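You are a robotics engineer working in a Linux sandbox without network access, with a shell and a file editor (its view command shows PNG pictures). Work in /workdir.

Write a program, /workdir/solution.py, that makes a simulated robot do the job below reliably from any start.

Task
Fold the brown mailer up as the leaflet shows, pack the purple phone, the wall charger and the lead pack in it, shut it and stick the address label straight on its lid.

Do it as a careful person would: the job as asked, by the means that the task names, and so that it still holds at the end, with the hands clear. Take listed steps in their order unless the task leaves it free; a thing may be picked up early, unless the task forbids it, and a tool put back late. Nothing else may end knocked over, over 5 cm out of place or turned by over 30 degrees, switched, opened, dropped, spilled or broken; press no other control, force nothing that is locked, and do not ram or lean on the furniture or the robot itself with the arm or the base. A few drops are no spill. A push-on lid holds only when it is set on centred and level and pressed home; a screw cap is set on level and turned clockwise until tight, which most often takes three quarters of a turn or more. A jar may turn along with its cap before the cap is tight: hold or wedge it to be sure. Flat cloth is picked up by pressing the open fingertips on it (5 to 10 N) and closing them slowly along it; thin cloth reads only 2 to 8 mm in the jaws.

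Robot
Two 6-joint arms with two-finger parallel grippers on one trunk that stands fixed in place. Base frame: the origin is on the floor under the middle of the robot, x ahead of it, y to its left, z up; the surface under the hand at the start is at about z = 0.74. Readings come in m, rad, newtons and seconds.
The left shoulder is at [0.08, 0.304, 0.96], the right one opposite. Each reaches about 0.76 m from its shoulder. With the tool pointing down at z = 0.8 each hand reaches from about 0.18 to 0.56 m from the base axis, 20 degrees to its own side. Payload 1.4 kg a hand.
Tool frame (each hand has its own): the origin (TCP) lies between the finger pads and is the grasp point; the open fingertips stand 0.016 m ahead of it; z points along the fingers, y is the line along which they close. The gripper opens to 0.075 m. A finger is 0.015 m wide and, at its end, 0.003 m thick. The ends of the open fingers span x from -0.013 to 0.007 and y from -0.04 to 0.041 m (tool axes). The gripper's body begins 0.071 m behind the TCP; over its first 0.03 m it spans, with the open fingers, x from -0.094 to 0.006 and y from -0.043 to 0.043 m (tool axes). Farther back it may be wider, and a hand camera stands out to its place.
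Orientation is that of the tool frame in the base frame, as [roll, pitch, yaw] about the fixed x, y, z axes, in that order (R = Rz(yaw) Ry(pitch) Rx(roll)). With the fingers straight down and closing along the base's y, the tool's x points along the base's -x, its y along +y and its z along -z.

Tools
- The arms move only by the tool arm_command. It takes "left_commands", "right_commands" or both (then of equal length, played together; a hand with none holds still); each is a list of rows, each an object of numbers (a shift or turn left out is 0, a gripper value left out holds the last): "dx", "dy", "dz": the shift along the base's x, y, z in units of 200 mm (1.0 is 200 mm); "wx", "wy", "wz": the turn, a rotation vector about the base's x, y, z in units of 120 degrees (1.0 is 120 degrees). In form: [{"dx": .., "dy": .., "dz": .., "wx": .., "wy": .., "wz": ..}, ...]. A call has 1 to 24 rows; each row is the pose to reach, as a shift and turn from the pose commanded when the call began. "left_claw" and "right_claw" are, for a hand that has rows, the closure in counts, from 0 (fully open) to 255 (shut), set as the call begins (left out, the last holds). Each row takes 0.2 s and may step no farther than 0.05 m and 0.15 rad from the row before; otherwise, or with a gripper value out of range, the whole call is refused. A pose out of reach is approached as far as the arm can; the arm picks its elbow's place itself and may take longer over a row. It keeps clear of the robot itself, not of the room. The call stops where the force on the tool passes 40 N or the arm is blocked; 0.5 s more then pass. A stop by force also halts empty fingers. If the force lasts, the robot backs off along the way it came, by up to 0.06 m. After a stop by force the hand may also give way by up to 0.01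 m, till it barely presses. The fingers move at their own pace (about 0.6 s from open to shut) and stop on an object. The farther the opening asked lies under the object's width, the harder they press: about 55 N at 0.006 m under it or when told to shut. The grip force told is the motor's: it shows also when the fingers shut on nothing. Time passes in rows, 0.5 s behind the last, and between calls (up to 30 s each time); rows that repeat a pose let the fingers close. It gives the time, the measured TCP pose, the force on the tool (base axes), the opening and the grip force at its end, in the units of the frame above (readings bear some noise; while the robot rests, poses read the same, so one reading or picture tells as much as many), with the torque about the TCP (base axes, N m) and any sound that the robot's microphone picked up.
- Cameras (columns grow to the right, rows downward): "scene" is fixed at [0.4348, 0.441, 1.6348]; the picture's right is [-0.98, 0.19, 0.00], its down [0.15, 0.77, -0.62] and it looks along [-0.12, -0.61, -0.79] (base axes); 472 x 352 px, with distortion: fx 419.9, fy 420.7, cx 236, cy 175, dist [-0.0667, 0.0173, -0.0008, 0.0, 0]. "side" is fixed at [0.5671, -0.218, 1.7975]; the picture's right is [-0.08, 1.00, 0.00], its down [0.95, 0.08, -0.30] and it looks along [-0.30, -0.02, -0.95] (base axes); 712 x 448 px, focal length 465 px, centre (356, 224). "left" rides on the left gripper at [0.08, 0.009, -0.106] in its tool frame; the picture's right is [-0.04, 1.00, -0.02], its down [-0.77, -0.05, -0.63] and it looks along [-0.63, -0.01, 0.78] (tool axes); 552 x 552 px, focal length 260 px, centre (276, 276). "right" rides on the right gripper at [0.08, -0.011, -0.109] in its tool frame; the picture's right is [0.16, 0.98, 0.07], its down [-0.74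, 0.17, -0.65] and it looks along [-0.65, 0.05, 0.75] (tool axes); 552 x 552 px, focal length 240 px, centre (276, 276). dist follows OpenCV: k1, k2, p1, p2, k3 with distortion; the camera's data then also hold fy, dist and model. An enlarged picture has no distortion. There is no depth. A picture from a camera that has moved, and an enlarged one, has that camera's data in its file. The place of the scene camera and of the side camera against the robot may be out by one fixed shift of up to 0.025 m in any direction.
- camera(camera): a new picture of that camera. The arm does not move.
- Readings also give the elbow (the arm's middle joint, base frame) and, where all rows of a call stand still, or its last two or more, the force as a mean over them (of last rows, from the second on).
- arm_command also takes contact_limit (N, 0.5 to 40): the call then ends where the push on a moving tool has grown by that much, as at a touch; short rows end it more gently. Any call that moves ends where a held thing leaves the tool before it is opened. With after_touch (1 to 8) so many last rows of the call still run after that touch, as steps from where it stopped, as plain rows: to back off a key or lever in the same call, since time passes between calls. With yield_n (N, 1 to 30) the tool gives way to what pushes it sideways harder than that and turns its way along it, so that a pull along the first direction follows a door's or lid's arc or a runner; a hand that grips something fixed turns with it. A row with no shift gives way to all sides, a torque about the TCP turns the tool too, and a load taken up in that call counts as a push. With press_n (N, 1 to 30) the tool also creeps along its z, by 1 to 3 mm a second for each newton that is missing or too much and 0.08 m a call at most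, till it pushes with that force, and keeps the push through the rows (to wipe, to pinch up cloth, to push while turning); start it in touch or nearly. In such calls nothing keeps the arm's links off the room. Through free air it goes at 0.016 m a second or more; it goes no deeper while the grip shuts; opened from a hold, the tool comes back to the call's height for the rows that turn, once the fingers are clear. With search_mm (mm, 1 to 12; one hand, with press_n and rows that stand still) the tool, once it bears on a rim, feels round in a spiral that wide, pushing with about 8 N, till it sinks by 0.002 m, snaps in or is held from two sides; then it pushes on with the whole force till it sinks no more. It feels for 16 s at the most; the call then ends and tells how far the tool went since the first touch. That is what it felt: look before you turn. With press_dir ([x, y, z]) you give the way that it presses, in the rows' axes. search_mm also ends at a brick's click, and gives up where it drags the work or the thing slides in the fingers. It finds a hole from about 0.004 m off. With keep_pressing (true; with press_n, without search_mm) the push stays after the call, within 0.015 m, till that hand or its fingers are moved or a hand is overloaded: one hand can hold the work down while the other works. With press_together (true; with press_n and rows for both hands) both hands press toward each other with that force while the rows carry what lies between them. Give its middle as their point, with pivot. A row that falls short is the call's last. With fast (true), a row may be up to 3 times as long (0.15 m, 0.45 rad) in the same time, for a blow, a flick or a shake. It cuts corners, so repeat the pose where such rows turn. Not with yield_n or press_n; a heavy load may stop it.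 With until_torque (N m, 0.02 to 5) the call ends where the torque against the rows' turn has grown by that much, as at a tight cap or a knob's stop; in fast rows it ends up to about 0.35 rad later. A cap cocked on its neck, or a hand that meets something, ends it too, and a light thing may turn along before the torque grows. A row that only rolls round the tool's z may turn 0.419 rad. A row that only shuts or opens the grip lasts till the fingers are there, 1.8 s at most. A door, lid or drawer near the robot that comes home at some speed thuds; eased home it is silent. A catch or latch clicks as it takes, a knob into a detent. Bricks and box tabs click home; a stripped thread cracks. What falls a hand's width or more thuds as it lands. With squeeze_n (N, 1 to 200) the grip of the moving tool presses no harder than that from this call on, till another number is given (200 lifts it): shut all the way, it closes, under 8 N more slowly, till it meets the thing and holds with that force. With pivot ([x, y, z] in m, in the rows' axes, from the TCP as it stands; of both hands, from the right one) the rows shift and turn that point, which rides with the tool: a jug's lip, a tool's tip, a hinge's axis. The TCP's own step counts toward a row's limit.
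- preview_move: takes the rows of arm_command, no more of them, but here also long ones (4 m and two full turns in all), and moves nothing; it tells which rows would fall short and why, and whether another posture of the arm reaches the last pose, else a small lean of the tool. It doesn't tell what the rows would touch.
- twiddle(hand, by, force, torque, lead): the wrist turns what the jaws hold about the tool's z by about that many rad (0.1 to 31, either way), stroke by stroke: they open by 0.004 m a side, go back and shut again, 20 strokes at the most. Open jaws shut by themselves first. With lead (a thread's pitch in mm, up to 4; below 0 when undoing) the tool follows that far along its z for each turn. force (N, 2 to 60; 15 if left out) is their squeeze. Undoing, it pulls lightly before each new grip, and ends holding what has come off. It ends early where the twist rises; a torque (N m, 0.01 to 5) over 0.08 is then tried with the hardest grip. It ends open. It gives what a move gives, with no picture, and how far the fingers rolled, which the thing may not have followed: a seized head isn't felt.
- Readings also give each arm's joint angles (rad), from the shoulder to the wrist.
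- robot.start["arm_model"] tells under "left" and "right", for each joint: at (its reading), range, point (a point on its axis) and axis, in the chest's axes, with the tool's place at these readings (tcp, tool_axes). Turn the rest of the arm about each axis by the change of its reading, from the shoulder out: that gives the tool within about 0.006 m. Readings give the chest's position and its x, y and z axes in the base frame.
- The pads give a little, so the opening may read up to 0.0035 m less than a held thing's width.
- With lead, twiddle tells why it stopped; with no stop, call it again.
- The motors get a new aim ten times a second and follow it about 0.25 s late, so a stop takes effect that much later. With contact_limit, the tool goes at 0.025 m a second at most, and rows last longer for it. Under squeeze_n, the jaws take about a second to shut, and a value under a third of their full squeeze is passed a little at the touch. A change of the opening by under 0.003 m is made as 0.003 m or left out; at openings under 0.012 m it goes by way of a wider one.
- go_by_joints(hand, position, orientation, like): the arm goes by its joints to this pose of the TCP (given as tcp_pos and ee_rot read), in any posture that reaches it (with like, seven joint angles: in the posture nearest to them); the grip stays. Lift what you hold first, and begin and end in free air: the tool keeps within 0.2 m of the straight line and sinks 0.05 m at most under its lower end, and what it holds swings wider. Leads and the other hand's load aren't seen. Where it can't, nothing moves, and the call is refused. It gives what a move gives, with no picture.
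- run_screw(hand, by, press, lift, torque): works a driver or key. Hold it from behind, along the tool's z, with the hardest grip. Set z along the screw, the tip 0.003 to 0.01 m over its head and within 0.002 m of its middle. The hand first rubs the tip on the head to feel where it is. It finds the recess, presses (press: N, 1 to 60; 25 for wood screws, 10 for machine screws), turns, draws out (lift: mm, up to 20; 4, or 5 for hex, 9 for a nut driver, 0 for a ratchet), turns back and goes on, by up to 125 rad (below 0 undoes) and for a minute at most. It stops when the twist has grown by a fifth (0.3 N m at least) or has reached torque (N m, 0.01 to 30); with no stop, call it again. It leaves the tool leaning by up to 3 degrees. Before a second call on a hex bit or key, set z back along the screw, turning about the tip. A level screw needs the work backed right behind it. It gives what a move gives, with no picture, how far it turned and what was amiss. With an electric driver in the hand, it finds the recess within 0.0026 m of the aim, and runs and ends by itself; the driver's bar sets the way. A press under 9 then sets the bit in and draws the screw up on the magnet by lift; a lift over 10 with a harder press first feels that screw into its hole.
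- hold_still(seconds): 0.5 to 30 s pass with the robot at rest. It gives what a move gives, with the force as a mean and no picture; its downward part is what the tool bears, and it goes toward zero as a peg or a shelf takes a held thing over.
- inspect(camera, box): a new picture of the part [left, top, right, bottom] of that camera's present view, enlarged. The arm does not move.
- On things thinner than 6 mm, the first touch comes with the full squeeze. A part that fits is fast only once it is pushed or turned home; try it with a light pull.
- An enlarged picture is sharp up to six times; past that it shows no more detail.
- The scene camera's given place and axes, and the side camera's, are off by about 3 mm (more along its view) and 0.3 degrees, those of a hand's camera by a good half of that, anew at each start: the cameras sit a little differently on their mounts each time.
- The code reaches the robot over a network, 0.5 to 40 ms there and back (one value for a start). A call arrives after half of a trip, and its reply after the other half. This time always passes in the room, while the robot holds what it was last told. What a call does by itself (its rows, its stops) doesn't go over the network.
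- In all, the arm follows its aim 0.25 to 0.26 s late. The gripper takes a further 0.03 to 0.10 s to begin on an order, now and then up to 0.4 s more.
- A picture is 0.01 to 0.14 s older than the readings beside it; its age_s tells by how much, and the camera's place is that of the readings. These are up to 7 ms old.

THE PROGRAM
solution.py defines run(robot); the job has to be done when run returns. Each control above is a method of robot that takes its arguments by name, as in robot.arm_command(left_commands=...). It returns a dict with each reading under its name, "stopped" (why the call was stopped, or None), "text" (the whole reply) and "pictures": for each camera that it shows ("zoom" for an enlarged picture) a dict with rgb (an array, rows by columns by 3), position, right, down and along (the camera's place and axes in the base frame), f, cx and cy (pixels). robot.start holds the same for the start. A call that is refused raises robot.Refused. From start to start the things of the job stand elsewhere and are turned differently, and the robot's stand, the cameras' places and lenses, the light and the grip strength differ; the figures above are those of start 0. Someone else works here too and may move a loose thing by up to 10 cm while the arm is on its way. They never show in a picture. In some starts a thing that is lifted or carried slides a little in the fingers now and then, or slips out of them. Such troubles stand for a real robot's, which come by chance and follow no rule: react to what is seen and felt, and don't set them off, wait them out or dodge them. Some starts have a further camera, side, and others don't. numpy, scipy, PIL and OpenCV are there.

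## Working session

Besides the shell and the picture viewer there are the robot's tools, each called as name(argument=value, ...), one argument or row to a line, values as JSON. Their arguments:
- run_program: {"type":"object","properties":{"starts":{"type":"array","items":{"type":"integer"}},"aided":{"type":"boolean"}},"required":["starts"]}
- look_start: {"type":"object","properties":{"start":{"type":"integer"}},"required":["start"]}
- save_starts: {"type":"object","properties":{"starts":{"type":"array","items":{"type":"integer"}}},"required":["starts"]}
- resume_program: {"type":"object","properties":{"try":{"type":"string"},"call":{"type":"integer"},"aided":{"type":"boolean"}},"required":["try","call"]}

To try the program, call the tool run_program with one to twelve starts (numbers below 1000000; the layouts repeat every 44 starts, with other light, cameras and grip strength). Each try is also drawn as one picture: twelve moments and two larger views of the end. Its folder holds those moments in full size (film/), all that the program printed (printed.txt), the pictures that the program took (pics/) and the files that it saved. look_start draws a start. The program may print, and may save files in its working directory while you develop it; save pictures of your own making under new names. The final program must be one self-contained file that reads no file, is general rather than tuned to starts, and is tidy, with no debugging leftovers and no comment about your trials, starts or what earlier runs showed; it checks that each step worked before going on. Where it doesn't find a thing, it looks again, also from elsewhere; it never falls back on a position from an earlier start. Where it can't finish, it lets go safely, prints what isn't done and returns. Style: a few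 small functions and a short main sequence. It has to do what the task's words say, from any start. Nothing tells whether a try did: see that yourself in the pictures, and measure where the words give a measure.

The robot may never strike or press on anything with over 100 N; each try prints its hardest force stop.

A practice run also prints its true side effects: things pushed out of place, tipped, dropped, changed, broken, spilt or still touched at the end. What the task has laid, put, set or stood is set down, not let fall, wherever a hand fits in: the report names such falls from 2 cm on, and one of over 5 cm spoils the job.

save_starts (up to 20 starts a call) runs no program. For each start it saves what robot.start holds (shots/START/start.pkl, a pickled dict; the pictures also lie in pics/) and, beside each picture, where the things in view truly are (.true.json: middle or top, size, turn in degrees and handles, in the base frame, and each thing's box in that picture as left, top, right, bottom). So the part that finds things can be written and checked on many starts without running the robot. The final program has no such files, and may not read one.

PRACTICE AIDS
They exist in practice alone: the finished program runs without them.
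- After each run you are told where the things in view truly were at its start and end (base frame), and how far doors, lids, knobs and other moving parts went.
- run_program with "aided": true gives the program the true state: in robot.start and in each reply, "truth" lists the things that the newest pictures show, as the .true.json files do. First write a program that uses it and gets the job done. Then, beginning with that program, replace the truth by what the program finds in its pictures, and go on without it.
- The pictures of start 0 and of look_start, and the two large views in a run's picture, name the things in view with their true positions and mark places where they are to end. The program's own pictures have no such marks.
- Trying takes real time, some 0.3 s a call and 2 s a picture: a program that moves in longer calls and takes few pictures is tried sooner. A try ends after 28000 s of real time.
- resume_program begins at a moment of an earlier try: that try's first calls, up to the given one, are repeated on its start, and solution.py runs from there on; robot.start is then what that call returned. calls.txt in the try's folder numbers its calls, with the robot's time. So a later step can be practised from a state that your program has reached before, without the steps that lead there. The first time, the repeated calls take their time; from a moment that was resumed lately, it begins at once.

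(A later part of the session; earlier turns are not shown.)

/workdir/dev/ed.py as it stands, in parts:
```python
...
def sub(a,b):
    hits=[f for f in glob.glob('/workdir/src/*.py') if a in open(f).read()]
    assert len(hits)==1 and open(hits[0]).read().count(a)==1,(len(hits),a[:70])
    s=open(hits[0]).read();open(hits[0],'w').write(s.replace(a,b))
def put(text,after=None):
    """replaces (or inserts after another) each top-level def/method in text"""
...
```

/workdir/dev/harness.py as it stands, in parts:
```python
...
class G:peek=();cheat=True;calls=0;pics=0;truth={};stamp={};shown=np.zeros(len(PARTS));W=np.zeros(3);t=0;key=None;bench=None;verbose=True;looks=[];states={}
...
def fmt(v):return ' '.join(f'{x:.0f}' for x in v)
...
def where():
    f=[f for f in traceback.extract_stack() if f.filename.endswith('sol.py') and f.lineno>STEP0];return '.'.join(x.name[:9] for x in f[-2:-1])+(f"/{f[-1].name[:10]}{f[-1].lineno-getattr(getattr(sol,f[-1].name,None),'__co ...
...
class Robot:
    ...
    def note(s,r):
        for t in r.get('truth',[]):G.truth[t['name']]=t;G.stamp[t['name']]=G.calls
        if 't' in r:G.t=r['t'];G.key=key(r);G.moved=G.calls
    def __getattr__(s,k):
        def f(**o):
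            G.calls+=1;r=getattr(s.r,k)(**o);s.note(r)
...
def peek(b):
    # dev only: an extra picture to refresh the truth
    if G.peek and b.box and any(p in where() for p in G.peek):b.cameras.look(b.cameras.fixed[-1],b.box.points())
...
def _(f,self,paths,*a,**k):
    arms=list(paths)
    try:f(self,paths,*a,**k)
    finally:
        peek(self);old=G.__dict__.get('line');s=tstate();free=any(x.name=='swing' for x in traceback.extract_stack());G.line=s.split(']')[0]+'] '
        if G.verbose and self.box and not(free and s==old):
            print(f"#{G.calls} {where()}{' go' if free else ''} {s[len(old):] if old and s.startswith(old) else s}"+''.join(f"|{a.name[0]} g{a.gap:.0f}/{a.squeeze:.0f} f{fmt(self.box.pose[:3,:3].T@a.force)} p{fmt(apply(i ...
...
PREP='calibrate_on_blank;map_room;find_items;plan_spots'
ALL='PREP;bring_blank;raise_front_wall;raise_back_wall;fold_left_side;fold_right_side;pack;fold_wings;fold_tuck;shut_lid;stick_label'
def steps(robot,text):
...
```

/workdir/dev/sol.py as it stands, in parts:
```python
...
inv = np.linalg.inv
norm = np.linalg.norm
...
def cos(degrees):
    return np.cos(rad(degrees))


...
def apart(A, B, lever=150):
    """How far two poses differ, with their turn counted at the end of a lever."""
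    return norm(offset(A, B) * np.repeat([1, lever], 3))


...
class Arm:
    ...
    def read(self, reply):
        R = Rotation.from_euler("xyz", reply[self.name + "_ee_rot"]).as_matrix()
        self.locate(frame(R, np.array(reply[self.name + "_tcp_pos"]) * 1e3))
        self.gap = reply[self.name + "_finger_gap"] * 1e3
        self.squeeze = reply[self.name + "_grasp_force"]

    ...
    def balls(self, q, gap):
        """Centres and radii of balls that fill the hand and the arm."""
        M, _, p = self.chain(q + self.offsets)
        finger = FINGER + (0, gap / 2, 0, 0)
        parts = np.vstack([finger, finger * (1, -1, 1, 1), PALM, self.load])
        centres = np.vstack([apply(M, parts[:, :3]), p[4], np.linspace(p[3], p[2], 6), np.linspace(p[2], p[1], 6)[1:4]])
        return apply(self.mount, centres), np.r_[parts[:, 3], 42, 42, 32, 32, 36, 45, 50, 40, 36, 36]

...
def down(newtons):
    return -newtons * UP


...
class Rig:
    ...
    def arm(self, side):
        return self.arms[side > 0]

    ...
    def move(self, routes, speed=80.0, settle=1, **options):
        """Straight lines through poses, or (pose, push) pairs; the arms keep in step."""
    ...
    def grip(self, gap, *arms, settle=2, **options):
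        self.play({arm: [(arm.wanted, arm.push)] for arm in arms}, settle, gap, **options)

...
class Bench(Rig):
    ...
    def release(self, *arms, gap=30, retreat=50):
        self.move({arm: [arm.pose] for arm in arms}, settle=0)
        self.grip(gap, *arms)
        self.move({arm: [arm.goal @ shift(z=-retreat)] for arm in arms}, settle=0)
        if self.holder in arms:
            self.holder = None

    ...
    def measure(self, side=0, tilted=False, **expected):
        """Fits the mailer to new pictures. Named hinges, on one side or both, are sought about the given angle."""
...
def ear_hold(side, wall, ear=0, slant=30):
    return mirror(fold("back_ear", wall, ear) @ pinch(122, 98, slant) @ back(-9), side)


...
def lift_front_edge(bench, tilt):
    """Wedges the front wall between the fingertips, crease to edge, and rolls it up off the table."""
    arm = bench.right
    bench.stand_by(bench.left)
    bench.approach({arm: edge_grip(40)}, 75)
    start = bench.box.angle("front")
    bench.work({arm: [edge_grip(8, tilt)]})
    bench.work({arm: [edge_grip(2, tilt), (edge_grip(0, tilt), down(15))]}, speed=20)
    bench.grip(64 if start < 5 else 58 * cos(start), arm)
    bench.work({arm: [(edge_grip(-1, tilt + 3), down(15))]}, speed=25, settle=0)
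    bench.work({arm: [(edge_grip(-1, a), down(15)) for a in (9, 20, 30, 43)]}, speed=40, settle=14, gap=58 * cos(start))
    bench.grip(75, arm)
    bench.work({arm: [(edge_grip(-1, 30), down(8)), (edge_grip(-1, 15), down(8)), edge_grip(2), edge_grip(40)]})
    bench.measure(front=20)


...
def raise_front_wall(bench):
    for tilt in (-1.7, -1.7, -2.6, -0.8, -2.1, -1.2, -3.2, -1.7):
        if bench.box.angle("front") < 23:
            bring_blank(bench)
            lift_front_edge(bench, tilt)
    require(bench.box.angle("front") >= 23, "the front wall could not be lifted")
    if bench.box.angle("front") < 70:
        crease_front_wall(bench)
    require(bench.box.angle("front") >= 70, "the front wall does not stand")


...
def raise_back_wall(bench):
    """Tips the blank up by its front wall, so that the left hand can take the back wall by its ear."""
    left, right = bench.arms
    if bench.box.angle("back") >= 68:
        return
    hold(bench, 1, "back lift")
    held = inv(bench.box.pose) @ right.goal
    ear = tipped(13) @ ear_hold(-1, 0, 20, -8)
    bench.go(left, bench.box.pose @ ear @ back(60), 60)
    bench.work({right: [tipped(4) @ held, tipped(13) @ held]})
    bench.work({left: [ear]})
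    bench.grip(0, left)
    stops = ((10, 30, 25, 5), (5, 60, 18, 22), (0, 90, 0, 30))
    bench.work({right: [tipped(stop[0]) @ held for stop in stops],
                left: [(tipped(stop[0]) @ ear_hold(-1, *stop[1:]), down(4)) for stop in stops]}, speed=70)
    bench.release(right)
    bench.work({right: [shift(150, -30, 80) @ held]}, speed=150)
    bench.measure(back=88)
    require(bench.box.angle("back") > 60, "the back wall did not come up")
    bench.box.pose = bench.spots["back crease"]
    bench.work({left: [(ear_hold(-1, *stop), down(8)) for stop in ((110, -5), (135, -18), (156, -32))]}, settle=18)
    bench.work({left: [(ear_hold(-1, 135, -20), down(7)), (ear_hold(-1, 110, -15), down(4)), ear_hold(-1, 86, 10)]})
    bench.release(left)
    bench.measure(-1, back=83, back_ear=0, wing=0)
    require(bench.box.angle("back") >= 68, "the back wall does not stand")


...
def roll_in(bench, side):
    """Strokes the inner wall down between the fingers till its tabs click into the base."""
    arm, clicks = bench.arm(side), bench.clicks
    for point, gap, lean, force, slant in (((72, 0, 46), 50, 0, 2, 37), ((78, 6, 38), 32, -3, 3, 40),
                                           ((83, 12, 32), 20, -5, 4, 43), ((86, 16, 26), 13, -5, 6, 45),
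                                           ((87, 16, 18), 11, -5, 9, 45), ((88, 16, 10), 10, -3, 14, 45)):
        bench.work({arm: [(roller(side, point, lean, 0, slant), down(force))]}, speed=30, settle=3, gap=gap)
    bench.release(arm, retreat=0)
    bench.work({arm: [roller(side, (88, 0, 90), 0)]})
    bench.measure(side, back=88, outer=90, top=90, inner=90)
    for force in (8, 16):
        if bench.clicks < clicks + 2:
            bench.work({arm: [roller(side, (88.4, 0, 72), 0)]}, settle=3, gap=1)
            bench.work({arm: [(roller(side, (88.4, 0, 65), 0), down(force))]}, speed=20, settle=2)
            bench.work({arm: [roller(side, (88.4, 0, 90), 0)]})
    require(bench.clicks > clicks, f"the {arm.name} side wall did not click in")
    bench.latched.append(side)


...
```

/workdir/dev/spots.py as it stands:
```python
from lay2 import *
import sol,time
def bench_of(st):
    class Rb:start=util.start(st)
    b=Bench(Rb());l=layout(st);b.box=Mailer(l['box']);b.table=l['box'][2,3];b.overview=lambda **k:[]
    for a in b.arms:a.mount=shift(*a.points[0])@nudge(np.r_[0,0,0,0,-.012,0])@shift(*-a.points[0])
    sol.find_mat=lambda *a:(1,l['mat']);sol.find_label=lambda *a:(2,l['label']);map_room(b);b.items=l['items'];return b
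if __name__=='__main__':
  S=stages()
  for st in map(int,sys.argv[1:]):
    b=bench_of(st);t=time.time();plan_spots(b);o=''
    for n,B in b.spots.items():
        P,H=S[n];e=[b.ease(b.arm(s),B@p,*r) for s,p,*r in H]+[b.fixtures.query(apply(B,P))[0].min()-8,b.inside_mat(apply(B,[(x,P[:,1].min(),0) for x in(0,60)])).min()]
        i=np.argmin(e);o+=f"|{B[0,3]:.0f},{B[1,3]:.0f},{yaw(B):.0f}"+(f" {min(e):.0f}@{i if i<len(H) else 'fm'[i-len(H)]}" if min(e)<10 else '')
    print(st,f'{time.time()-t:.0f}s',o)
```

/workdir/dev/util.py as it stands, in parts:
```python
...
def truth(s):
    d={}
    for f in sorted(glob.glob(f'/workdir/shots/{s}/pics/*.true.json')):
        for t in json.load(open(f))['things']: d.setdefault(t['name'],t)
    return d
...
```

```bash
cd /workdir && ./py <<'E'
from ed import *
sub('''    bench.grip(64 if start < 5 else 58 * cos(start), arm)
''','''    first, last = (64, 60.7) if start < 4 else [58 * cos(start)] * 2
    bench.grip(first, arm)
''')
sub("speed=40, settle=14, gap=58 * cos(start))","speed=40, settle=14, gap=last)")
sub("bench.measure(front=20)","bench.measure(front=start + 15)")
sub("(-1.7, -1.7, -2.6, -0.8, -2.1, -1.2, -3.2, -1.7)","(-1.2, -1.2, -2, -0.6, -1.6, -0.2, -2.7, -1.2, -1.2)")
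put('''
def steer(bench, spot, *arms):
    """Slides the mailer to a spot with the hands that hold it."""
    for _ in range(2):
        if apart(bench.box.pose, bench.spots[spot]) > 12:
            motion = bench.spots[spot] @ inv(bench.box.pose)
            bench.move({arm: [(arm.goal, down(1.2)), (motion @ arm.goal, down(1.2))] for arm in arms}, 50, settle=2)
            bench.box.pose = bench.spots[spot]
            bench.measure()
''','raise_front_wall')
sub('''    left, right = bench.arms
    motion = bench.spots["left roll"] @ inv(bench.box.pose)
    bench.move({arm: [(arm.goal, down(1.2)), (motion @ arm.goal, down(1.2))] for arm in bench.arms}, speed=40, settle=2)
    bench.box.pose = bench.spots["left roll"]
''','''    right = bench.right
    steer(bench, "left roll", *bench.arms)
''')
sub('''ear_hold(-1, 86, 10)]})
    bench.release(left)
    bench.measure(-1, back=83, back_ear=0, wing=0)''','''ear_hold(-1, 86, -12)]})
    bench.measure(-1, back=85, back_ear=-12, wing=-10)
    steer(bench, "left side", left)
    bench.release(left)
    bench.measure()''')
sub('''(((72, 0, 46), 50, 0, 2, 37), ((78, 6, 38), 32, -3, 3, 40),
                                           ((83, 12, 32), 20, -5, 4, 43), ((86, 16, 26), 13, -5, 6, 45),
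                                           ((87, 16, 18), 11, -5, 9, 45), ((88, 16, 10), 10, -3, 14, 45)):''','''(((72, 0, 46), 50, 0, 2, 37), ((78, 8, 36), 32, -3, 2, 40),
                                           ((84, 16, 26), 20, -5, 2, 43), ((88, 22, 20), 13, -5, 2, 45),
                                           ((88, 24, 14), 10, -3, 5, 48), ((88, 24, 13), 10, -3, 9, 48)):''')
s=open('dev/harness.py').read()
s=s.replace("        for t in r.get('truth',[]):G.truth","""        for t in r.get('truth',[]):
            o=G.truth.get(t['name'])
            if o and 'mailer' not in t['name'] and norm(np.subtract(o['centre'],t['centre']))>(.0015 if 'label' in t['name'] else .006) and not re.search('carry|label|rake',where()):print('MOVED',G.calls,t['name'],fmt(np.subtract(t['centre'],o['centre'])*1e3)) if 'label' in t['name'] else print(f"#{G.calls} moved",t['name'],fmt(np.array(t['centre'])*1e3+G.W))
        for t in r.get('truth',[]):G.truth""")
s=s.replace("        peek(self);","""        if self.mat is not None and 'label' not in where():
            for x,p in paths.items():
                m=min((self.fixtures.query(c)[0]-r).min() for q,_ in p for c,r in[x.balls(q,x.gap)])
                if m<8:print(f'NEAR {G.calls} {where()} {m:.0f}')
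        peek(self);""")
open('dev/harness.py','w').write(s)
E
./do "raise_back_wall;fold_left_side;fold_right_side;pack;fold_wings;fold_tuck;shut_lid;stick_label" cheat "roll_in"; ./py dev/dry2.py ALL 16 1; ./py dev/spots.py 1
```

```text
16 LLsLLL ITEMl raise_side6 1; ITEMl raise_back13 1 
1 sLLL  
1 2s |360,0,-90|350,0,-95|360,0,-90|360,0,-85|380,0,-85|360,0,-100|370,80,-90|370,40,-90|380,20,-90
```

resume_program(
  try="077_start1",
  call=258,
  aided=true,
)

```text
start 1: the program ran to its end; ended at 382 s after 40 calls; force stops 0; side effects: none; picture: runs/078_start1/film.png
truly, at the start (base frame, m): brown mailer middle [0.315, 0.036, 0.747], turned -91.0 degrees; purple phone middle [0.376, 0.336, 0.754], turned 58.0 degrees; brown mailer inside top [0.319, 0.036, 0.748], turned -91.0 degrees; wall charger middle [0.566, 0.234, 0.754], turned -128.0 degrees; lead pack middle [0.496, 0.357, 0.754], turned 136.0 degrees; address label middle [0.469, -0.295, 0.821], turned -100.0 degrees; brown mailer right front ear middle [0.228, -0.076, 0.747], turned to -0.0 degrees (shut 90.0, open 0.0); brown mailer front wall middle [0.229, 0.037, 0.747], turned to 0.0 degrees (shut 90.0, open 0.0); brown mailer right outer wall middle [0.314, -0.086, 0.747], turned to -0.0 degrees (shut 90.0, open 0.0); brown mailer right wall top middle [0.313, -0.12, 0.747], turned to 0.0 degrees (shut 90.0, open 0.0); brown mailer left inner wall middle [0.317, 0.224, 0.747], turned to 0.0 degrees (shut 90.0, open 0.0); brown mailer left wall top middle [0.317, 0.191, 0.747], turned to 0.0 degrees (shut 90.0, open 0.0); brown mailer right inner wall middle [0.313, -0.152, 0.747], turned to 0.0 degrees (shut 90.0, open 0.0); brown mailer left outer wall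 middle [0.317, 0.158, 0.747], turned to -0.0 degrees (shut 90.0, open 0.0); brown mailer right back ear middle [0.399, -0.078, 0.747], turned to 0.0 degrees (shut 90.0, open 0.0); brown mailer back wall middle [0.402, 0.035, 0.747], turned to -0.0 degrees (shut 90.0, open 0.0)
truly, at the end (base frame, m): brown mailer middle [0.38, -0.013, 0.747], turned -90.0 degrees; purple phone middle [0.376, 0.336, 0.754], turned 58.0 degrees; brown mailer inside top [0.384, -0.013, 0.748], turned -90.0 degrees; wall charger middle [0.566, 0.234, 0.754], turned -128.0 degrees; lead pack middle [0.496, 0.357, 0.754], turned 136.0 degrees; address label middle [0.469, -0.295, 0.821], turned -100.0 degrees; brown mailer left back ear middle [0.445, 0.099, 0.776], turned to -11.2 degrees (shut 90.0, open 0.0); brown mailer left lid wing middle [0.45, 0.092, 0.864], turned to 1.5 degrees (shut 90.0, open 0.0); brown mailer left outer wall middle [0.38, 0.109, 0.747], turned to 0.0 degrees (shut 90.0, open 0.0); brown mailer left wall top middle [0.381, 0.142, 0.747], turned to 0.2 degrees (shut 90.0, open 0.0); brown mailer left inner wall middle [0.381, 0.175, 0.747], turned to 0.0 degrees (shut 90.0, open 0.0); brown mailer back wall middle [0.44, -0.014, 0.778], turned to 82.5 degrees (shut 90.0, open 0.0); brown mailer left front ear middle [0.319, 0.1, 0.776], turned to -11.0 degrees (shut 90.0, open 0.0); brown mailer lid middle [0.45, -0.014, 0.863], turned to 1.3 degrees (shut 90.0, open 0.0); brown mailer right front ear middle [0.317, -0.126, 0.776], turned to -11.0 degrees (shut 90.0, open 0.0); brown mailer front wall middle [0.322, -0.013, 0.778], turned to 87.7 degrees (shut 90.0, open 0.0)
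truly, parts that move: brown mailer right front ear turns from 90 (shut) to 0 (open) degrees: -0 at the start, -28.4 to 0.1 on the way, -11 at the end; brown mailer front wall turns from 90 (shut) to 0 (open) degrees: 0 at the start, 0 to 153.8 on the way, 87.7 at the end; brown mailer right outer wall turns from 90 (shut) to 0 (open) degrees: -0 at the start, -0 to 0.9 on the way, 0.8 at the end; brown mailer right wall top turns from 90 (shut) to 0 (open) degrees: 0 at the start, 0 to 0.8 on the way, 0.8 at the end; brown mailer left inner wall turns from 90 (shut) to 0 (open) degrees: 0 at the start, 0 to 0 on the way, 0 at the end; brown mailer left wall top turns from 90 (shut) to 0 (open) degrees: 0 at the start, 0 to 0.2 on the way, 0.2 at the end; brown mailer right inner wall turns from 90 (shut) to 0 (open) degrees: 0 at the start, 0 to 0.7 on the way, 0.7 at the end; brown mailer left outer wall turns from 90 (shut) to 0 (open) degrees: -0 at the start, -0 to 1.4 on the way, 0 at the end
```

```bash
cd /workdir && ./last; ./last 1 0 999 | grep -E "roll_in|heard" | cut -d' ' -f1,3-
```

```text
## 078_start1: 
TROUBLE 298 the left hand is 9 mm short of its goal
```

```bash
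cd /workdir && wc -l src/* && ls && cat src/6_bench.py
```

```text
  103 src/1_geometry.py
  281 src/2_arms.py
  114 src/3_cameras.py
  194 src/4_mailer.py
  125 src/5_survey.py
  170 src/6_bench.py
  108 src/7_poses.py
   71 src/8_planning.py
  206 src/90_things.py
  215 src/91_walls.py
  127 src/92_lid.py
 1714 total
build
dev
do
last
pics
pics.sh
py
runs
shots
show
solution.py
src
start0
steps
# ---------------------------------------------------------------- the work place

ASIDE = {"lean": 0, "spread": 400}
STANCES = ({}, {"lean": 28, "spread": 160}, ASIDE)


def require(condition, otherwise):
    if not condition:
        raise Trouble(otherwise)


class Bench(Rig):
    """The robot with what it knows of its work place."""

    def __init__(self, robot):
        super().__init__(robot)
        self.cameras = Cameras(self)
        self.box = self.label = self.mat = self.holder = None
        self.items, self.spots, self.packed, self.latched = {}, {}, [], []
        self.fixtures = cKDTree(np.vstack([block(shift(400, 0, self.table + 70), 500, 1200, 0),
                                           block(shift(590, 0, self.table + 200), 0, 1200, 300)]))

    def item_points(self, but=None):
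        return [block(pose, *ITEMS[name][1:]) for name, pose in self.items.items() if name != but]

    def obstacles(self):
        return np.vstack([self.fixtures.data, *self.item_points()] + ([self.box.points()] if self.box else []))

    def ease(self, arm, pose, gap=0, newtons=0):
        """How many mm a pose, pressing down with a force, has to spare: of reach and of room."""
        q, spare = arm.solve(pose)
        if spare < -30:
            return spare
        centres, radii = arm.balls(q, gap)
        aimed = arm.balls(np.clip(q + arm.levers(q) @ down(newtons) / STIFFNESS, arm.low, arm.high), gap)[0]
        return min(spare, (np.minimum(self.fixtures.query(centres)[0] - 5, off_body(aimed) - 18) - radii).min())

    def inside_mat(self, points):
        """How far points lie inside the mat's edge."""
        return (MAT / 2 - np.abs(apply(inv(self.mat), points)[..., :2])).min(-1)

    def go(self, arm, goal, gap=None):
        self.swing(arm, goal, self.obstacles(), gap)

    def work(self, routes, **options):
        """Moves along routes that are given in the mailer's axes."""
        def placed(stop):
            pose, push = stop if isinstance(stop, tuple) else (stop, NO_PUSH)
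            return self.box.pose @ pose, self.box.pose[:3, :3] @ push
        self.move({arm: [placed(stop) for stop in route] for arm, route in routes.items()}, **options)

    def approach(self, goals, gap):
        """Brings hands to poses in the mailer's axes, and follows it if it has moved meanwhile."""
        for _ in range(3):
            before = self.box.pose
            for arm, goal in goals.items():
                self.go(arm, before @ goal, gap)
            self.measure()
            if apart(before, self.box.pose) < 20:
                return
        raise Trouble("the mailer does not stay put")

    def release(self, *arms, gap=30, retreat=50):
        self.move({arm: [arm.pose] for arm in arms}, settle=0)
        self.grip(gap, *arms)
        self.move({arm: [arm.goal @ shift(z=-retreat)] for arm in arms}, settle=0)
        if self.holder in arms:
            self.holder = None

    def stand_by(self, *arms, lean=12, spread=250):
        """Takes arms up and aside, to where their cameras overlook the table."""
        for arm in arms or self.arms:
            goal = hand((290, -spread * arm.side, 995 + 2.5 * lean), 180 + 25 * arm.side, lean, 180)
            if apart(arm.goal, goal) > 5:
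                self.go(arm, goal, 20)

    def overview(self, **stance):
        self.stand_by(**stance)
        return self.cameras.views(block(shift(450, -80, self.table), 750, 1100, 0))

    def measure(self, side=0, tilted=False, **expected):
        """Fits the mailer to new pictures. Named hinges, on one side or both, are sought about the given angle."""
        box = self.box
        doubtful = [(panel, s) for panel, s in PARTS if panel in expected and (s != -side or panel in SPINE)]
        for panel, s in doubtful:
            box.angles[part(panel, s)] = expected[panel]
        views = self.cameras.views(box.points())
        require(box.track(views, self.table, doubtful, tilted) > 0.3, "the mailer was lost from sight")


def locate_blank(bench):
    for stance in STANCES:
        score, pose = max((find_blank(view, bench.table) for view in bench.overview(**stance)), key=lambda f: f[0])
        if score > 1.1:
            return pose
    raise Trouble("the flat mailer was not found")


def sight_blank(cameras, name, blank):
    """Where a camera is against the blank, or None; its colours are balanced on the card."""
    view = cameras.look(name, apply(blank, BLANK) if name in cameras.fixed else None)
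    seen = fit_blank(view, blank)
    if seen is not None:
        points = apply(seen, BLANK)
        tones = sample(view.tones, view.project(points[view.sees(points)]))
        cameras.tints[name] = cameras.tints[name] + np.median(tones, 0) - CARD_TONES
        return inv(seen) @ view.pose


def calibrate_on_blank(bench):
    """Looks at the flat blank from many sides to learn where the hands and cameras truly are."""
    cameras, blank, sightings = bench.cameras, locate_blank(bench), []
    for arm in bench.arms:
        target = (blank @ BLANK_MIDDLE)[:3, 3]
        for pose in sighting_poses(bench, arm, cameras.seats[arm.name], target, bench.obstacles()):
            bench.go(arm, pose, 4)
            eye = sight_blank(cameras, arm.name, blank)
            if eye is not None:
                sightings.append((arm, arm.links, eye))
        bench.stand_by(arm)
    blank, misfits = calibrate(cameras, sightings, blank) if sightings else (blank, [])
    good = [arm for (arm, _, _), misfit in zip(sightings, misfits) if misfit < 3]
    require(min(map(good.count, bench.arms)) > 5, "the arms could not be calibrated")
    for name in cameras.fixed:
        eye = sight_blank(cameras, name, blank)
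        if eye is not None:
            cameras.fixes[name] = inv(cameras.seats[name]) @ blank @ eye
        else:
            cameras.trusted.remove(name)
    bench.box, bench.table = Mailer(blank), blank[2, 3]


def map_room(bench):
    """Finds the mat and the label, and notes what must not be touched: the feeder and the leaflet behind the mat."""
    views = bench.overview(lean=0)
    for stance in STANCES:
        views += bench.overview(**stance)
        mat_score, mat = find_mat(views, bench.table)
        score, label = find_label(views, cells_about(mat @ shift(z=LABEL_HEIGHT), *MAT + 240, 3), range(0, 360, 4))
        if mat_score > 0.3 and score > 1.0:
            feeder = block(label @ shift(0, 41, -LABEL_HEIGHT / 2), 120, 118, LABEL_HEIGHT)
            leaflet = block(mat @ shift(MAT[0] / 2 + 10) @ turn(Y_AXIS, 12) @ shift(z=160), 0, MAT[1], 320)
            bench.mat, bench.label = mat, label
            bench.fixtures = cKDTree(np.vstack([feeder, block(label, 60, 85, 0), leaflet]))
            return
    raise Trouble("the mat and the label were not found")


def spot_item(bench, views, name, about, size, step):
    """Seeks a thing in an area about a pose and notes where it is; returns whether it was there."""
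    cells = cells_about(shift(z=bench.table + 8 - about[2, 3]) @ about, *size, step)
    others = np.vstack([bench.fixtures.data, *bench.item_points(but=name)])
    score, pose = find_item(views, name, cells, (bench.inside_mat(cells) > -8) & (distance(cells, others) > 10))
    if score > 0.35:
        bench.items[name] = pose
    return score > 0.35


def find_items(bench):
    """Finds the things that are still to be packed."""
    views, wanted = [], [name for name in ITEMS if name not in bench.packed]
    for stance in STANCES:
        views += bench.overview(**stance)
        bench.items = {}
        missing = [name for name in wanted if not spot_item(bench, views, name, bench.mat, MAT + 60, 3)]
        if not missing:
            return
    raise Trouble("not found: " + ", ".join(missing))
```

```bash
cd /workdir && cat src/91_walls.py && cat src/7_poses.py
```

```text
# ---------------------------------------------------------------- front and back wall

def lift_front_edge(bench, tilt):
    """Wedges the front wall between the fingertips, crease to edge, and rolls it up off the table."""
    arm = bench.right
    bench.stand_by(bench.left)
    bench.approach({arm: edge_grip(40)}, 75)
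    start = bench.box.angle("front")
    bench.work({arm: [edge_grip(8, tilt)]})
    bench.work({arm: [edge_grip(2, tilt), (edge_grip(0, tilt), down(15))]}, speed=20)
    first, last = (64, 60.7) if start < 4 else [58 * cos(start)] * 2
    bench.grip(first, arm)
    bench.work({arm: [(edge_grip(-1, tilt + 3), down(15))]}, speed=25, settle=0)
    bench.work({arm: [(edge_grip(-1, a), down(15)) for a in (9, 20, 30, 43)]}, speed=40, settle=14, gap=last)
    bench.grip(75, arm)
    bench.work({arm: [(edge_grip(-1, 30), down(8)), (edge_grip(-1, 15), down(8)), edge_grip(2), edge_grip(40)]})
    bench.measure(front=start + 15)


def scissor(angle, depth, slack=0):
    """Pose and gap of fingers that hold the slanting front wall between one's tip and the other's pad."""
    gap = depth * cos(angle) / sin(angle)
    return hand((50, gap / 2 - slack / 4 - 56 - 62 * cos(angle), 62 * sin(angle) - depth + 3), 0, 40, 0), gap + slack


def crease_front_wall(bench):
    """Scissors the lifted wall upright, then folds it far over, for it springs back."""
    arm = bench.right
    bench.approach({arm: edge_grip(65)}, 75)
    start = bench.box.angle("front")
    depth = min(50 * sin(start) - 2, 22)
    pose, gap = scissor(start, depth, 20)
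    bench.work({arm: [pose]}, gap=gap)
    for angle in np.geomspace(start, 90, 5):
        pose, gap = scissor(angle, depth)
        bench.work({arm: [(pose, down(min((angle - start) / 4, 6)))]}, speed=150, settle=0, gap=gap)
    bench.measure(front=90)
    require(bench.box.angle("front") > 60, "the front wall did not come up")
    bench.box.pose = bench.spots["front crease"]
    bench.work({arm: [(front_twist(a), down(7)) for a in (105, 125, 145)]})
    flattened = shift(z=-3) @ frame(front_twist(145)[:3, :3], front_twist(163)[:3, 3])
    bench.work({arm: [(flattened, down(9))]}, settle=2, gap=7)
    bench.move({arm: [(arm.goal, arm.force * UP)]}, settle=16)
    bench.work({arm: [(front_twist(145), down(6))]})
    bench.grip(0, arm)
    bench.work({arm: [(front_twist(125), down(4)), (front_twist(110), down(4)), front_twist(90)]})
    bench.release(arm)
    bench.measure(front=86)


def raise_front_wall(bench):
    for tilt in (-1.2, -1.2, -2, -0.6, -1.6, -0.2, -2.7, -1.2, -1.2):
        if bench.box.angle("front") < 23:
            bring_blank(bench)
            lift_front_edge(bench, tilt)
    require(bench.box.angle("front") >= 23, "the front wall could not be lifted")
    if bench.box.angle("front") < 70:
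        crease_front_wall(bench)
    require(bench.box.angle("front") >= 70, "the front wall does not stand")


def steer(bench, spot, *arms):
    """Slides the mailer to a spot with the hands that hold it."""
    for _ in range(2):
        if apart(bench.box.pose, bench.spots[spot]) > 12:
            motion = bench.spots[spot] @ inv(bench.box.pose)
            bench.move({arm: [(arm.goal, down(1.2)), (motion @ arm.goal, down(1.2))] for arm in arms}, 50, settle=2)
            bench.box.pose = bench.spots[spot]
            bench.measure()


def hold(bench, side, spot):
    """One hand pinches the front wall, takes the mailer to a spot and keeps it down there."""
    arm = bench.arm(side)
    if bench.holder is not arm:
        if bench.holder:
            bench.release(bench.holder)
        wall = front_hold(side, bench.box.angle("front"))
        bench.approach({arm: wall @ back(55)}, 40)
        bench.work({arm: [wall]})
        bench.grip(0, arm)
        bench.holder = arm
    bench.box.pose = bench.spots[spot]
    bench.work({arm: [front_hold(side)]}, speed=50, settle=2)
    bench.work({arm: [(front_hold(side), down(12))]})
    bench.measure(front=87)


def raise_back_wall(bench):
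    """Tips the blank up by its front wall, so that the left hand can take the back wall by its ear."""
    left, right = bench.arms
    if bench.box.angle("back") >= 68:
        return
    hold(bench, 1, "back lift")
    held = inv(bench.box.pose) @ right.goal
    ear = tipped(13) @ ear_hold(-1, 0, 20, -8)
    bench.go(left, bench.box.pose @ ear @ back(60), 60)
    bench.work({right: [tipped(4) @ held, tipped(13) @ held]})
    bench.work({left: [ear]})
    bench.grip(0, left)
    stops = ((10, 30, 25, 5), (5, 60, 18, 22), (0, 90, 0, 30))
    bench.work({right: [tipped(stop[0]) @ held for stop in stops],
                left: [(tipped(stop[0]) @ ear_hold(-1, *stop[1:]), down(4)) for stop in stops]}, speed=70)
    bench.release(right)
    bench.work({right: [shift(150, -30, 80) @ held]}, speed=150)
    bench.measure(back=88)
    require(bench.box.angle("back") > 60, "the back wall did not come up")
    bench.box.pose = bench.spots["back crease"]
    bench.work({left: [(ear_hold(-1, *stop), down(8)) for stop in ((110, -5), (135, -18), (156, -32))]}, settle=18)
    bench.work({left: [(ear_hold(-1, 135, -20), down(7)), (ear_hold(-1, 110, -15), down(4)), ear_hold(-1, 86, -12)]})
    bench.measure(-1, back=85, back_ear=-12, wing=-10)
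    steer(bench, "left side", left)
    bench.release(left)
    bench.measure()
    require(bench.box.angle("back") >= 68, "the back wall does not stand")


# ---------------------------------------------------------------- ears and side walls

def fold_ear(bench, side, panel):
    arm = bench.arm(side)
    there, away = ear_sweep(side, 1 if panel == "back_ear" else -1)
    for _ in range(3):
        if bench.box.angle(panel, side) >= 73:
            return
        bench.go(arm, bench.box.pose @ there[0], 1)
        bench.work({arm: there}, settle=2)
        for _ in range(2):
            bench.move({arm: [(arm.goal, arm.force * (1, 1, 0))]}, settle=10)
        bench.work({arm: away})
        bench.measure(side, **{panel: 85})
    require(bench.box.angle(panel, side) >= 73, f"a {arm.name} ear does not stay in")


def lean_lid_back(bench):
    """Gets the lid's wings out of the side wall's way."""
    if bench.box.angle("back") + bench.box.angle("lid") > 80:
        bench.go(bench.right, bench.box.pose @ lid_push(30), 1)
        bench.work({bench.right: [lid_push(angle) for angle in (0, -20, -38)]}, settle=8)
        bench.work({bench.right: [lid_push(10)]})
        bench.measure(lid=-17)


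def raise_side_wall(bench, side, pivot):
    """Tilts the mailer to get the fingers under its side flap, stands that up and bends its upper half inward."""
    arm, holder = bench.arm(side), bench.holder
    held = inv(bench.box.pose) @ holder.goal
    bench.go(arm, bench.box.pose @ roller(side, (250, -5, 60), 55), 1)
    bench.work({holder: [turn(Y_AXIS, -6.5 * side, (-pivot * side, 0, 0)) @ held]})
    bench.work({arm: [roller(side, (240, -5, 25), 55), roller(side, (195, -5, 14), 55)]})
    bench.work({holder: [(fold("front", -5) @ held, down(12))]})
    bench.work({arm: [under_flap(side, 28, 9, 5, 52), under_flap(side, 50, 7, 5, 35)]})
    bench.work({arm: [under_flap(side, 68, 6, 2, 28, 66), under_flap(side, 88, 8, 2, 25, 66)]}, speed=120, gap=66)
    bench.work({holder: [(fold("front", 4) @ held, down(12))],
                arm: [(under_flap(side, 90, *stop, 66), down(force))
                      for force, stop in enumerate([(14, 2, 22), (28, 1, 15), (38, 0, 8)])]})
    bench.measure(side, outer=90, top=35, inner=35)
    require(bench.box.angle("outer", side) > 70, f"the {arm.name} side wall did not come up")


def hold_back_wall_upright(bench):
    """A leaning back wall would lift its ear into the way of the left inner wall."""
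    right = bench.right
    steer(bench, "left roll", *bench.arms)
    bench.release(right)
    ear = ear_hold(1, bench.box.angle("back"), 0, 34)
    bench.approach({right: ear @ back(50)}, 45)
    bench.work({right: [ear]})
    bench.grip(0, right)
    upright = frame(ear_hold(1, 95, 0, 34)[:3, :3], ear_hold(1, 90, 0, 34)[:3, 3])
    bench.work({right: [(upright, down(5))]}, speed=30, settle=3)


def roll_in(bench, side):
    """Strokes the inner wall down between the fingers till its tabs click into the base."""
    arm, clicks = bench.arm(side), bench.clicks
    for point, gap, lean, force, slant in (((72, 0, 46), 50, 0, 2, 37), ((78, 8, 36), 32, -3, 2, 40),
                                           ((84, 16, 26), 20, -5, 2, 43), ((88, 22, 20), 13, -5, 2, 45),
                                           ((88, 24, 14), 10, -3, 5, 48), ((88, 24, 13), 10, -3, 9, 48)):
        bench.work({arm: [(roller(side, point, lean, 0, slant), down(force))]}, speed=30, settle=3, gap=gap)
    bench.release(arm, retreat=0)
    bench.work({arm: [roller(side, (88, 0, 90), 0)]})
    bench.measure(side, back=88, outer=90, top=90, inner=90)
    for force in (8, 16):
        if bench.clicks < clicks + 2:
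            bench.work({arm: [roller(side, (88.4, 0, 72), 0)]}, settle=3, gap=1)
            bench.work({arm: [(roller(side, (88.4, 0, 65), 0), down(force))]}, speed=20, settle=2)
            bench.work({arm: [roller(side, (88.4, 0, 90), 0)]})
    require(bench.clicks > clicks, f"the {arm.name} side wall did not click in")
    bench.latched.append(side)


def fold_left_side(bench):
    if -1 not in bench.latched:
        hold(bench, 1, "left side")
        fold_ear(bench, -1, "back_ear")
        fold_ear(bench, -1, "front_ear")
        raise_side_wall(bench, -1, 219)
        hold_back_wall_upright(bench)
        roll_in(bench, -1)
        bench.release(bench.right)


def fold_right_side(bench):
    if 1 not in bench.latched:
        hold(bench, -1, "right side")
        fold_ear(bench, 1, "back_ear")
        fold_ear(bench, 1, "front_ear")
        lean_lid_back(bench)
        raise_side_wall(bench, 1, 92)
        roll_in(bench, 1)
        hold(bench, -1, "packing")
        bench.release(bench.left)


# ---------------------------------------------------------------- the hands' poses, in the mailer's axes

def mirror(pose, side):
    return np.diag([side, 1, 1, 1]) @ pose @ np.diag([1, side, 1, 1])


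def pinch(x, y, toward, camera=-90):
    """A hand that lies in the flat blank's plane, with the card between its fingers."""
    return hand((x, y, MID), toward + camera, 90, toward)


def back(distance):
    return shift(z=-distance)


def edge_grip(height, tilt=0):
    """One fingertip on the front crease, the other on the table before the front wall's edge."""
    return turn(-X_AXIS, tilt, (0, -50, 0)) @ hand((50, -85.5, height + 3), 0, 40, 0)


def front_twist(angle, height=45):
    return fold("front", angle) @ pinch(50, -56 - height, -50, 90)


def front_hold(side, angle=87):
    return mirror(fold("front", angle) @ pinch(58, -100, -41, 90), side)


def tipped(angle):
    """Tips the blank over its right rear edge."""
    return turn((-83, 163, 0), angle, (219, 40, 0))


def ear_hold(side, wall, ear=0, slant=30):
    return mirror(fold("back_ear", wall, ear) @ pinch(122, 98, slant) @ back(-9), side)


def ear_sweep(side, end):
    """Shut fingers that come down beside an ear, push it round nearly onto its wall, and leave upward."""
    if end > 0:
        stops = [(0, 22, 35, -25), (30, 11, 35, -35), (60, 6, 35, -50), (85, 5, 33, -60), (110, 4, 30, -70),
                 (130, 3, 32, -78), (152, 2, 33, -85)]
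    else:
        stops = [(0, 20, 20, 0), (30, 8, 20, 0), (60, 6, 20, 0), (85, 5, 20, 0), (110, 4, 20, 0),
                 (130, 4, 20, 0), (150, 3, 20, 0)]

    def beside(angle, off, lean, toward, radius=42, height=28):
        x, y = radius * cos(angle) + off * sin(angle), off * cos(angle) - radius * sin(angle)
        return mirror(hand((88.4 + x, end * (58 + y), height), -158, lean, toward), side)
    there = [beside(*stops[0], 80, 45)] + [beside(*stop) for stop in stops]
    return there, there[-2:2:-1] + [beside(*stops[2], 50, 85)]


def roller(side, point, lean, gap=0, slant=37):
    """A hand that closes across the side wall, with its inner finger at a point."""
    return mirror(shift(*point) @ turn(Y_AXIS, lean) @ hand((0, 0, 0), -90, slant, -90) @ shift(y=-gap / 2), side)


def under_flap(side, outer, top, off, lean, gap=0):
    return roller(side, apply(fold("inner", outer, top, top), (197, -5, -off)), lean, gap)


def lid_push(angle):
    return hand(apply(fold("lid", 86, angle), (55, 215, 6)), -140, 35, -60)


def wing_hold(side, lid, wing):
    return mirror(fold("wing", 88, lid, wing) @ pinch(118, 184, 22), side)


def wing_fork(side, lid, x, out, swivel, gap):
    """Open fingers from the side: one on the wing, this far out from the lid, the other behind it."""
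    return mirror(fold("lid", 88, lid) @ shift(x, 192, out) @ turn(Y_AXIS, swivel) @ pinch(0, 0, 22) @ shift(y=-gap / 2), side)


def tuck_hold(lid, tuck):
    return fold("tuck", 89, lid, tuck) @ pinch(35, 262, 50)


def tuck_fork(lid, tuck, out=0):
    """Fingers 42 mm apart that cradle the corner between lid and tuck flap."""
    depth = 30 * sin(tuck)
    swivel = np.degrees(np.arccos((depth + 1) / 42))
    corner = fold("lid", 89, lid) @ shift(0, 229 + 30 * cos(tuck) + out, depth)
    return corner @ turn(X_AXIS, -swivel) @ pinch(0, 0, 35) @ shift(y=-21)


def backstop(y, x=-5, height=45):
    return hand((x, y, height), 180, 50, 172)


def dab(side, x, y, height):
    return hand((x, y, height), -120, 15, -25) if side > 0 else hand((x, y, height), 200, 35, 165)


def grasp(lean):
    """In a thing's own axes: the hand that takes it across its width."""
    return hand((0, 0, -3.5), 0, lean, 0)


def in_box(side, height):
    return shift(0, 6, height) @ turn(UP, 90 - 90 * side)


def label_hold(x, y, z, elevation):
    return hand((x, y, z), 0, 90 - elevation, -90)
```

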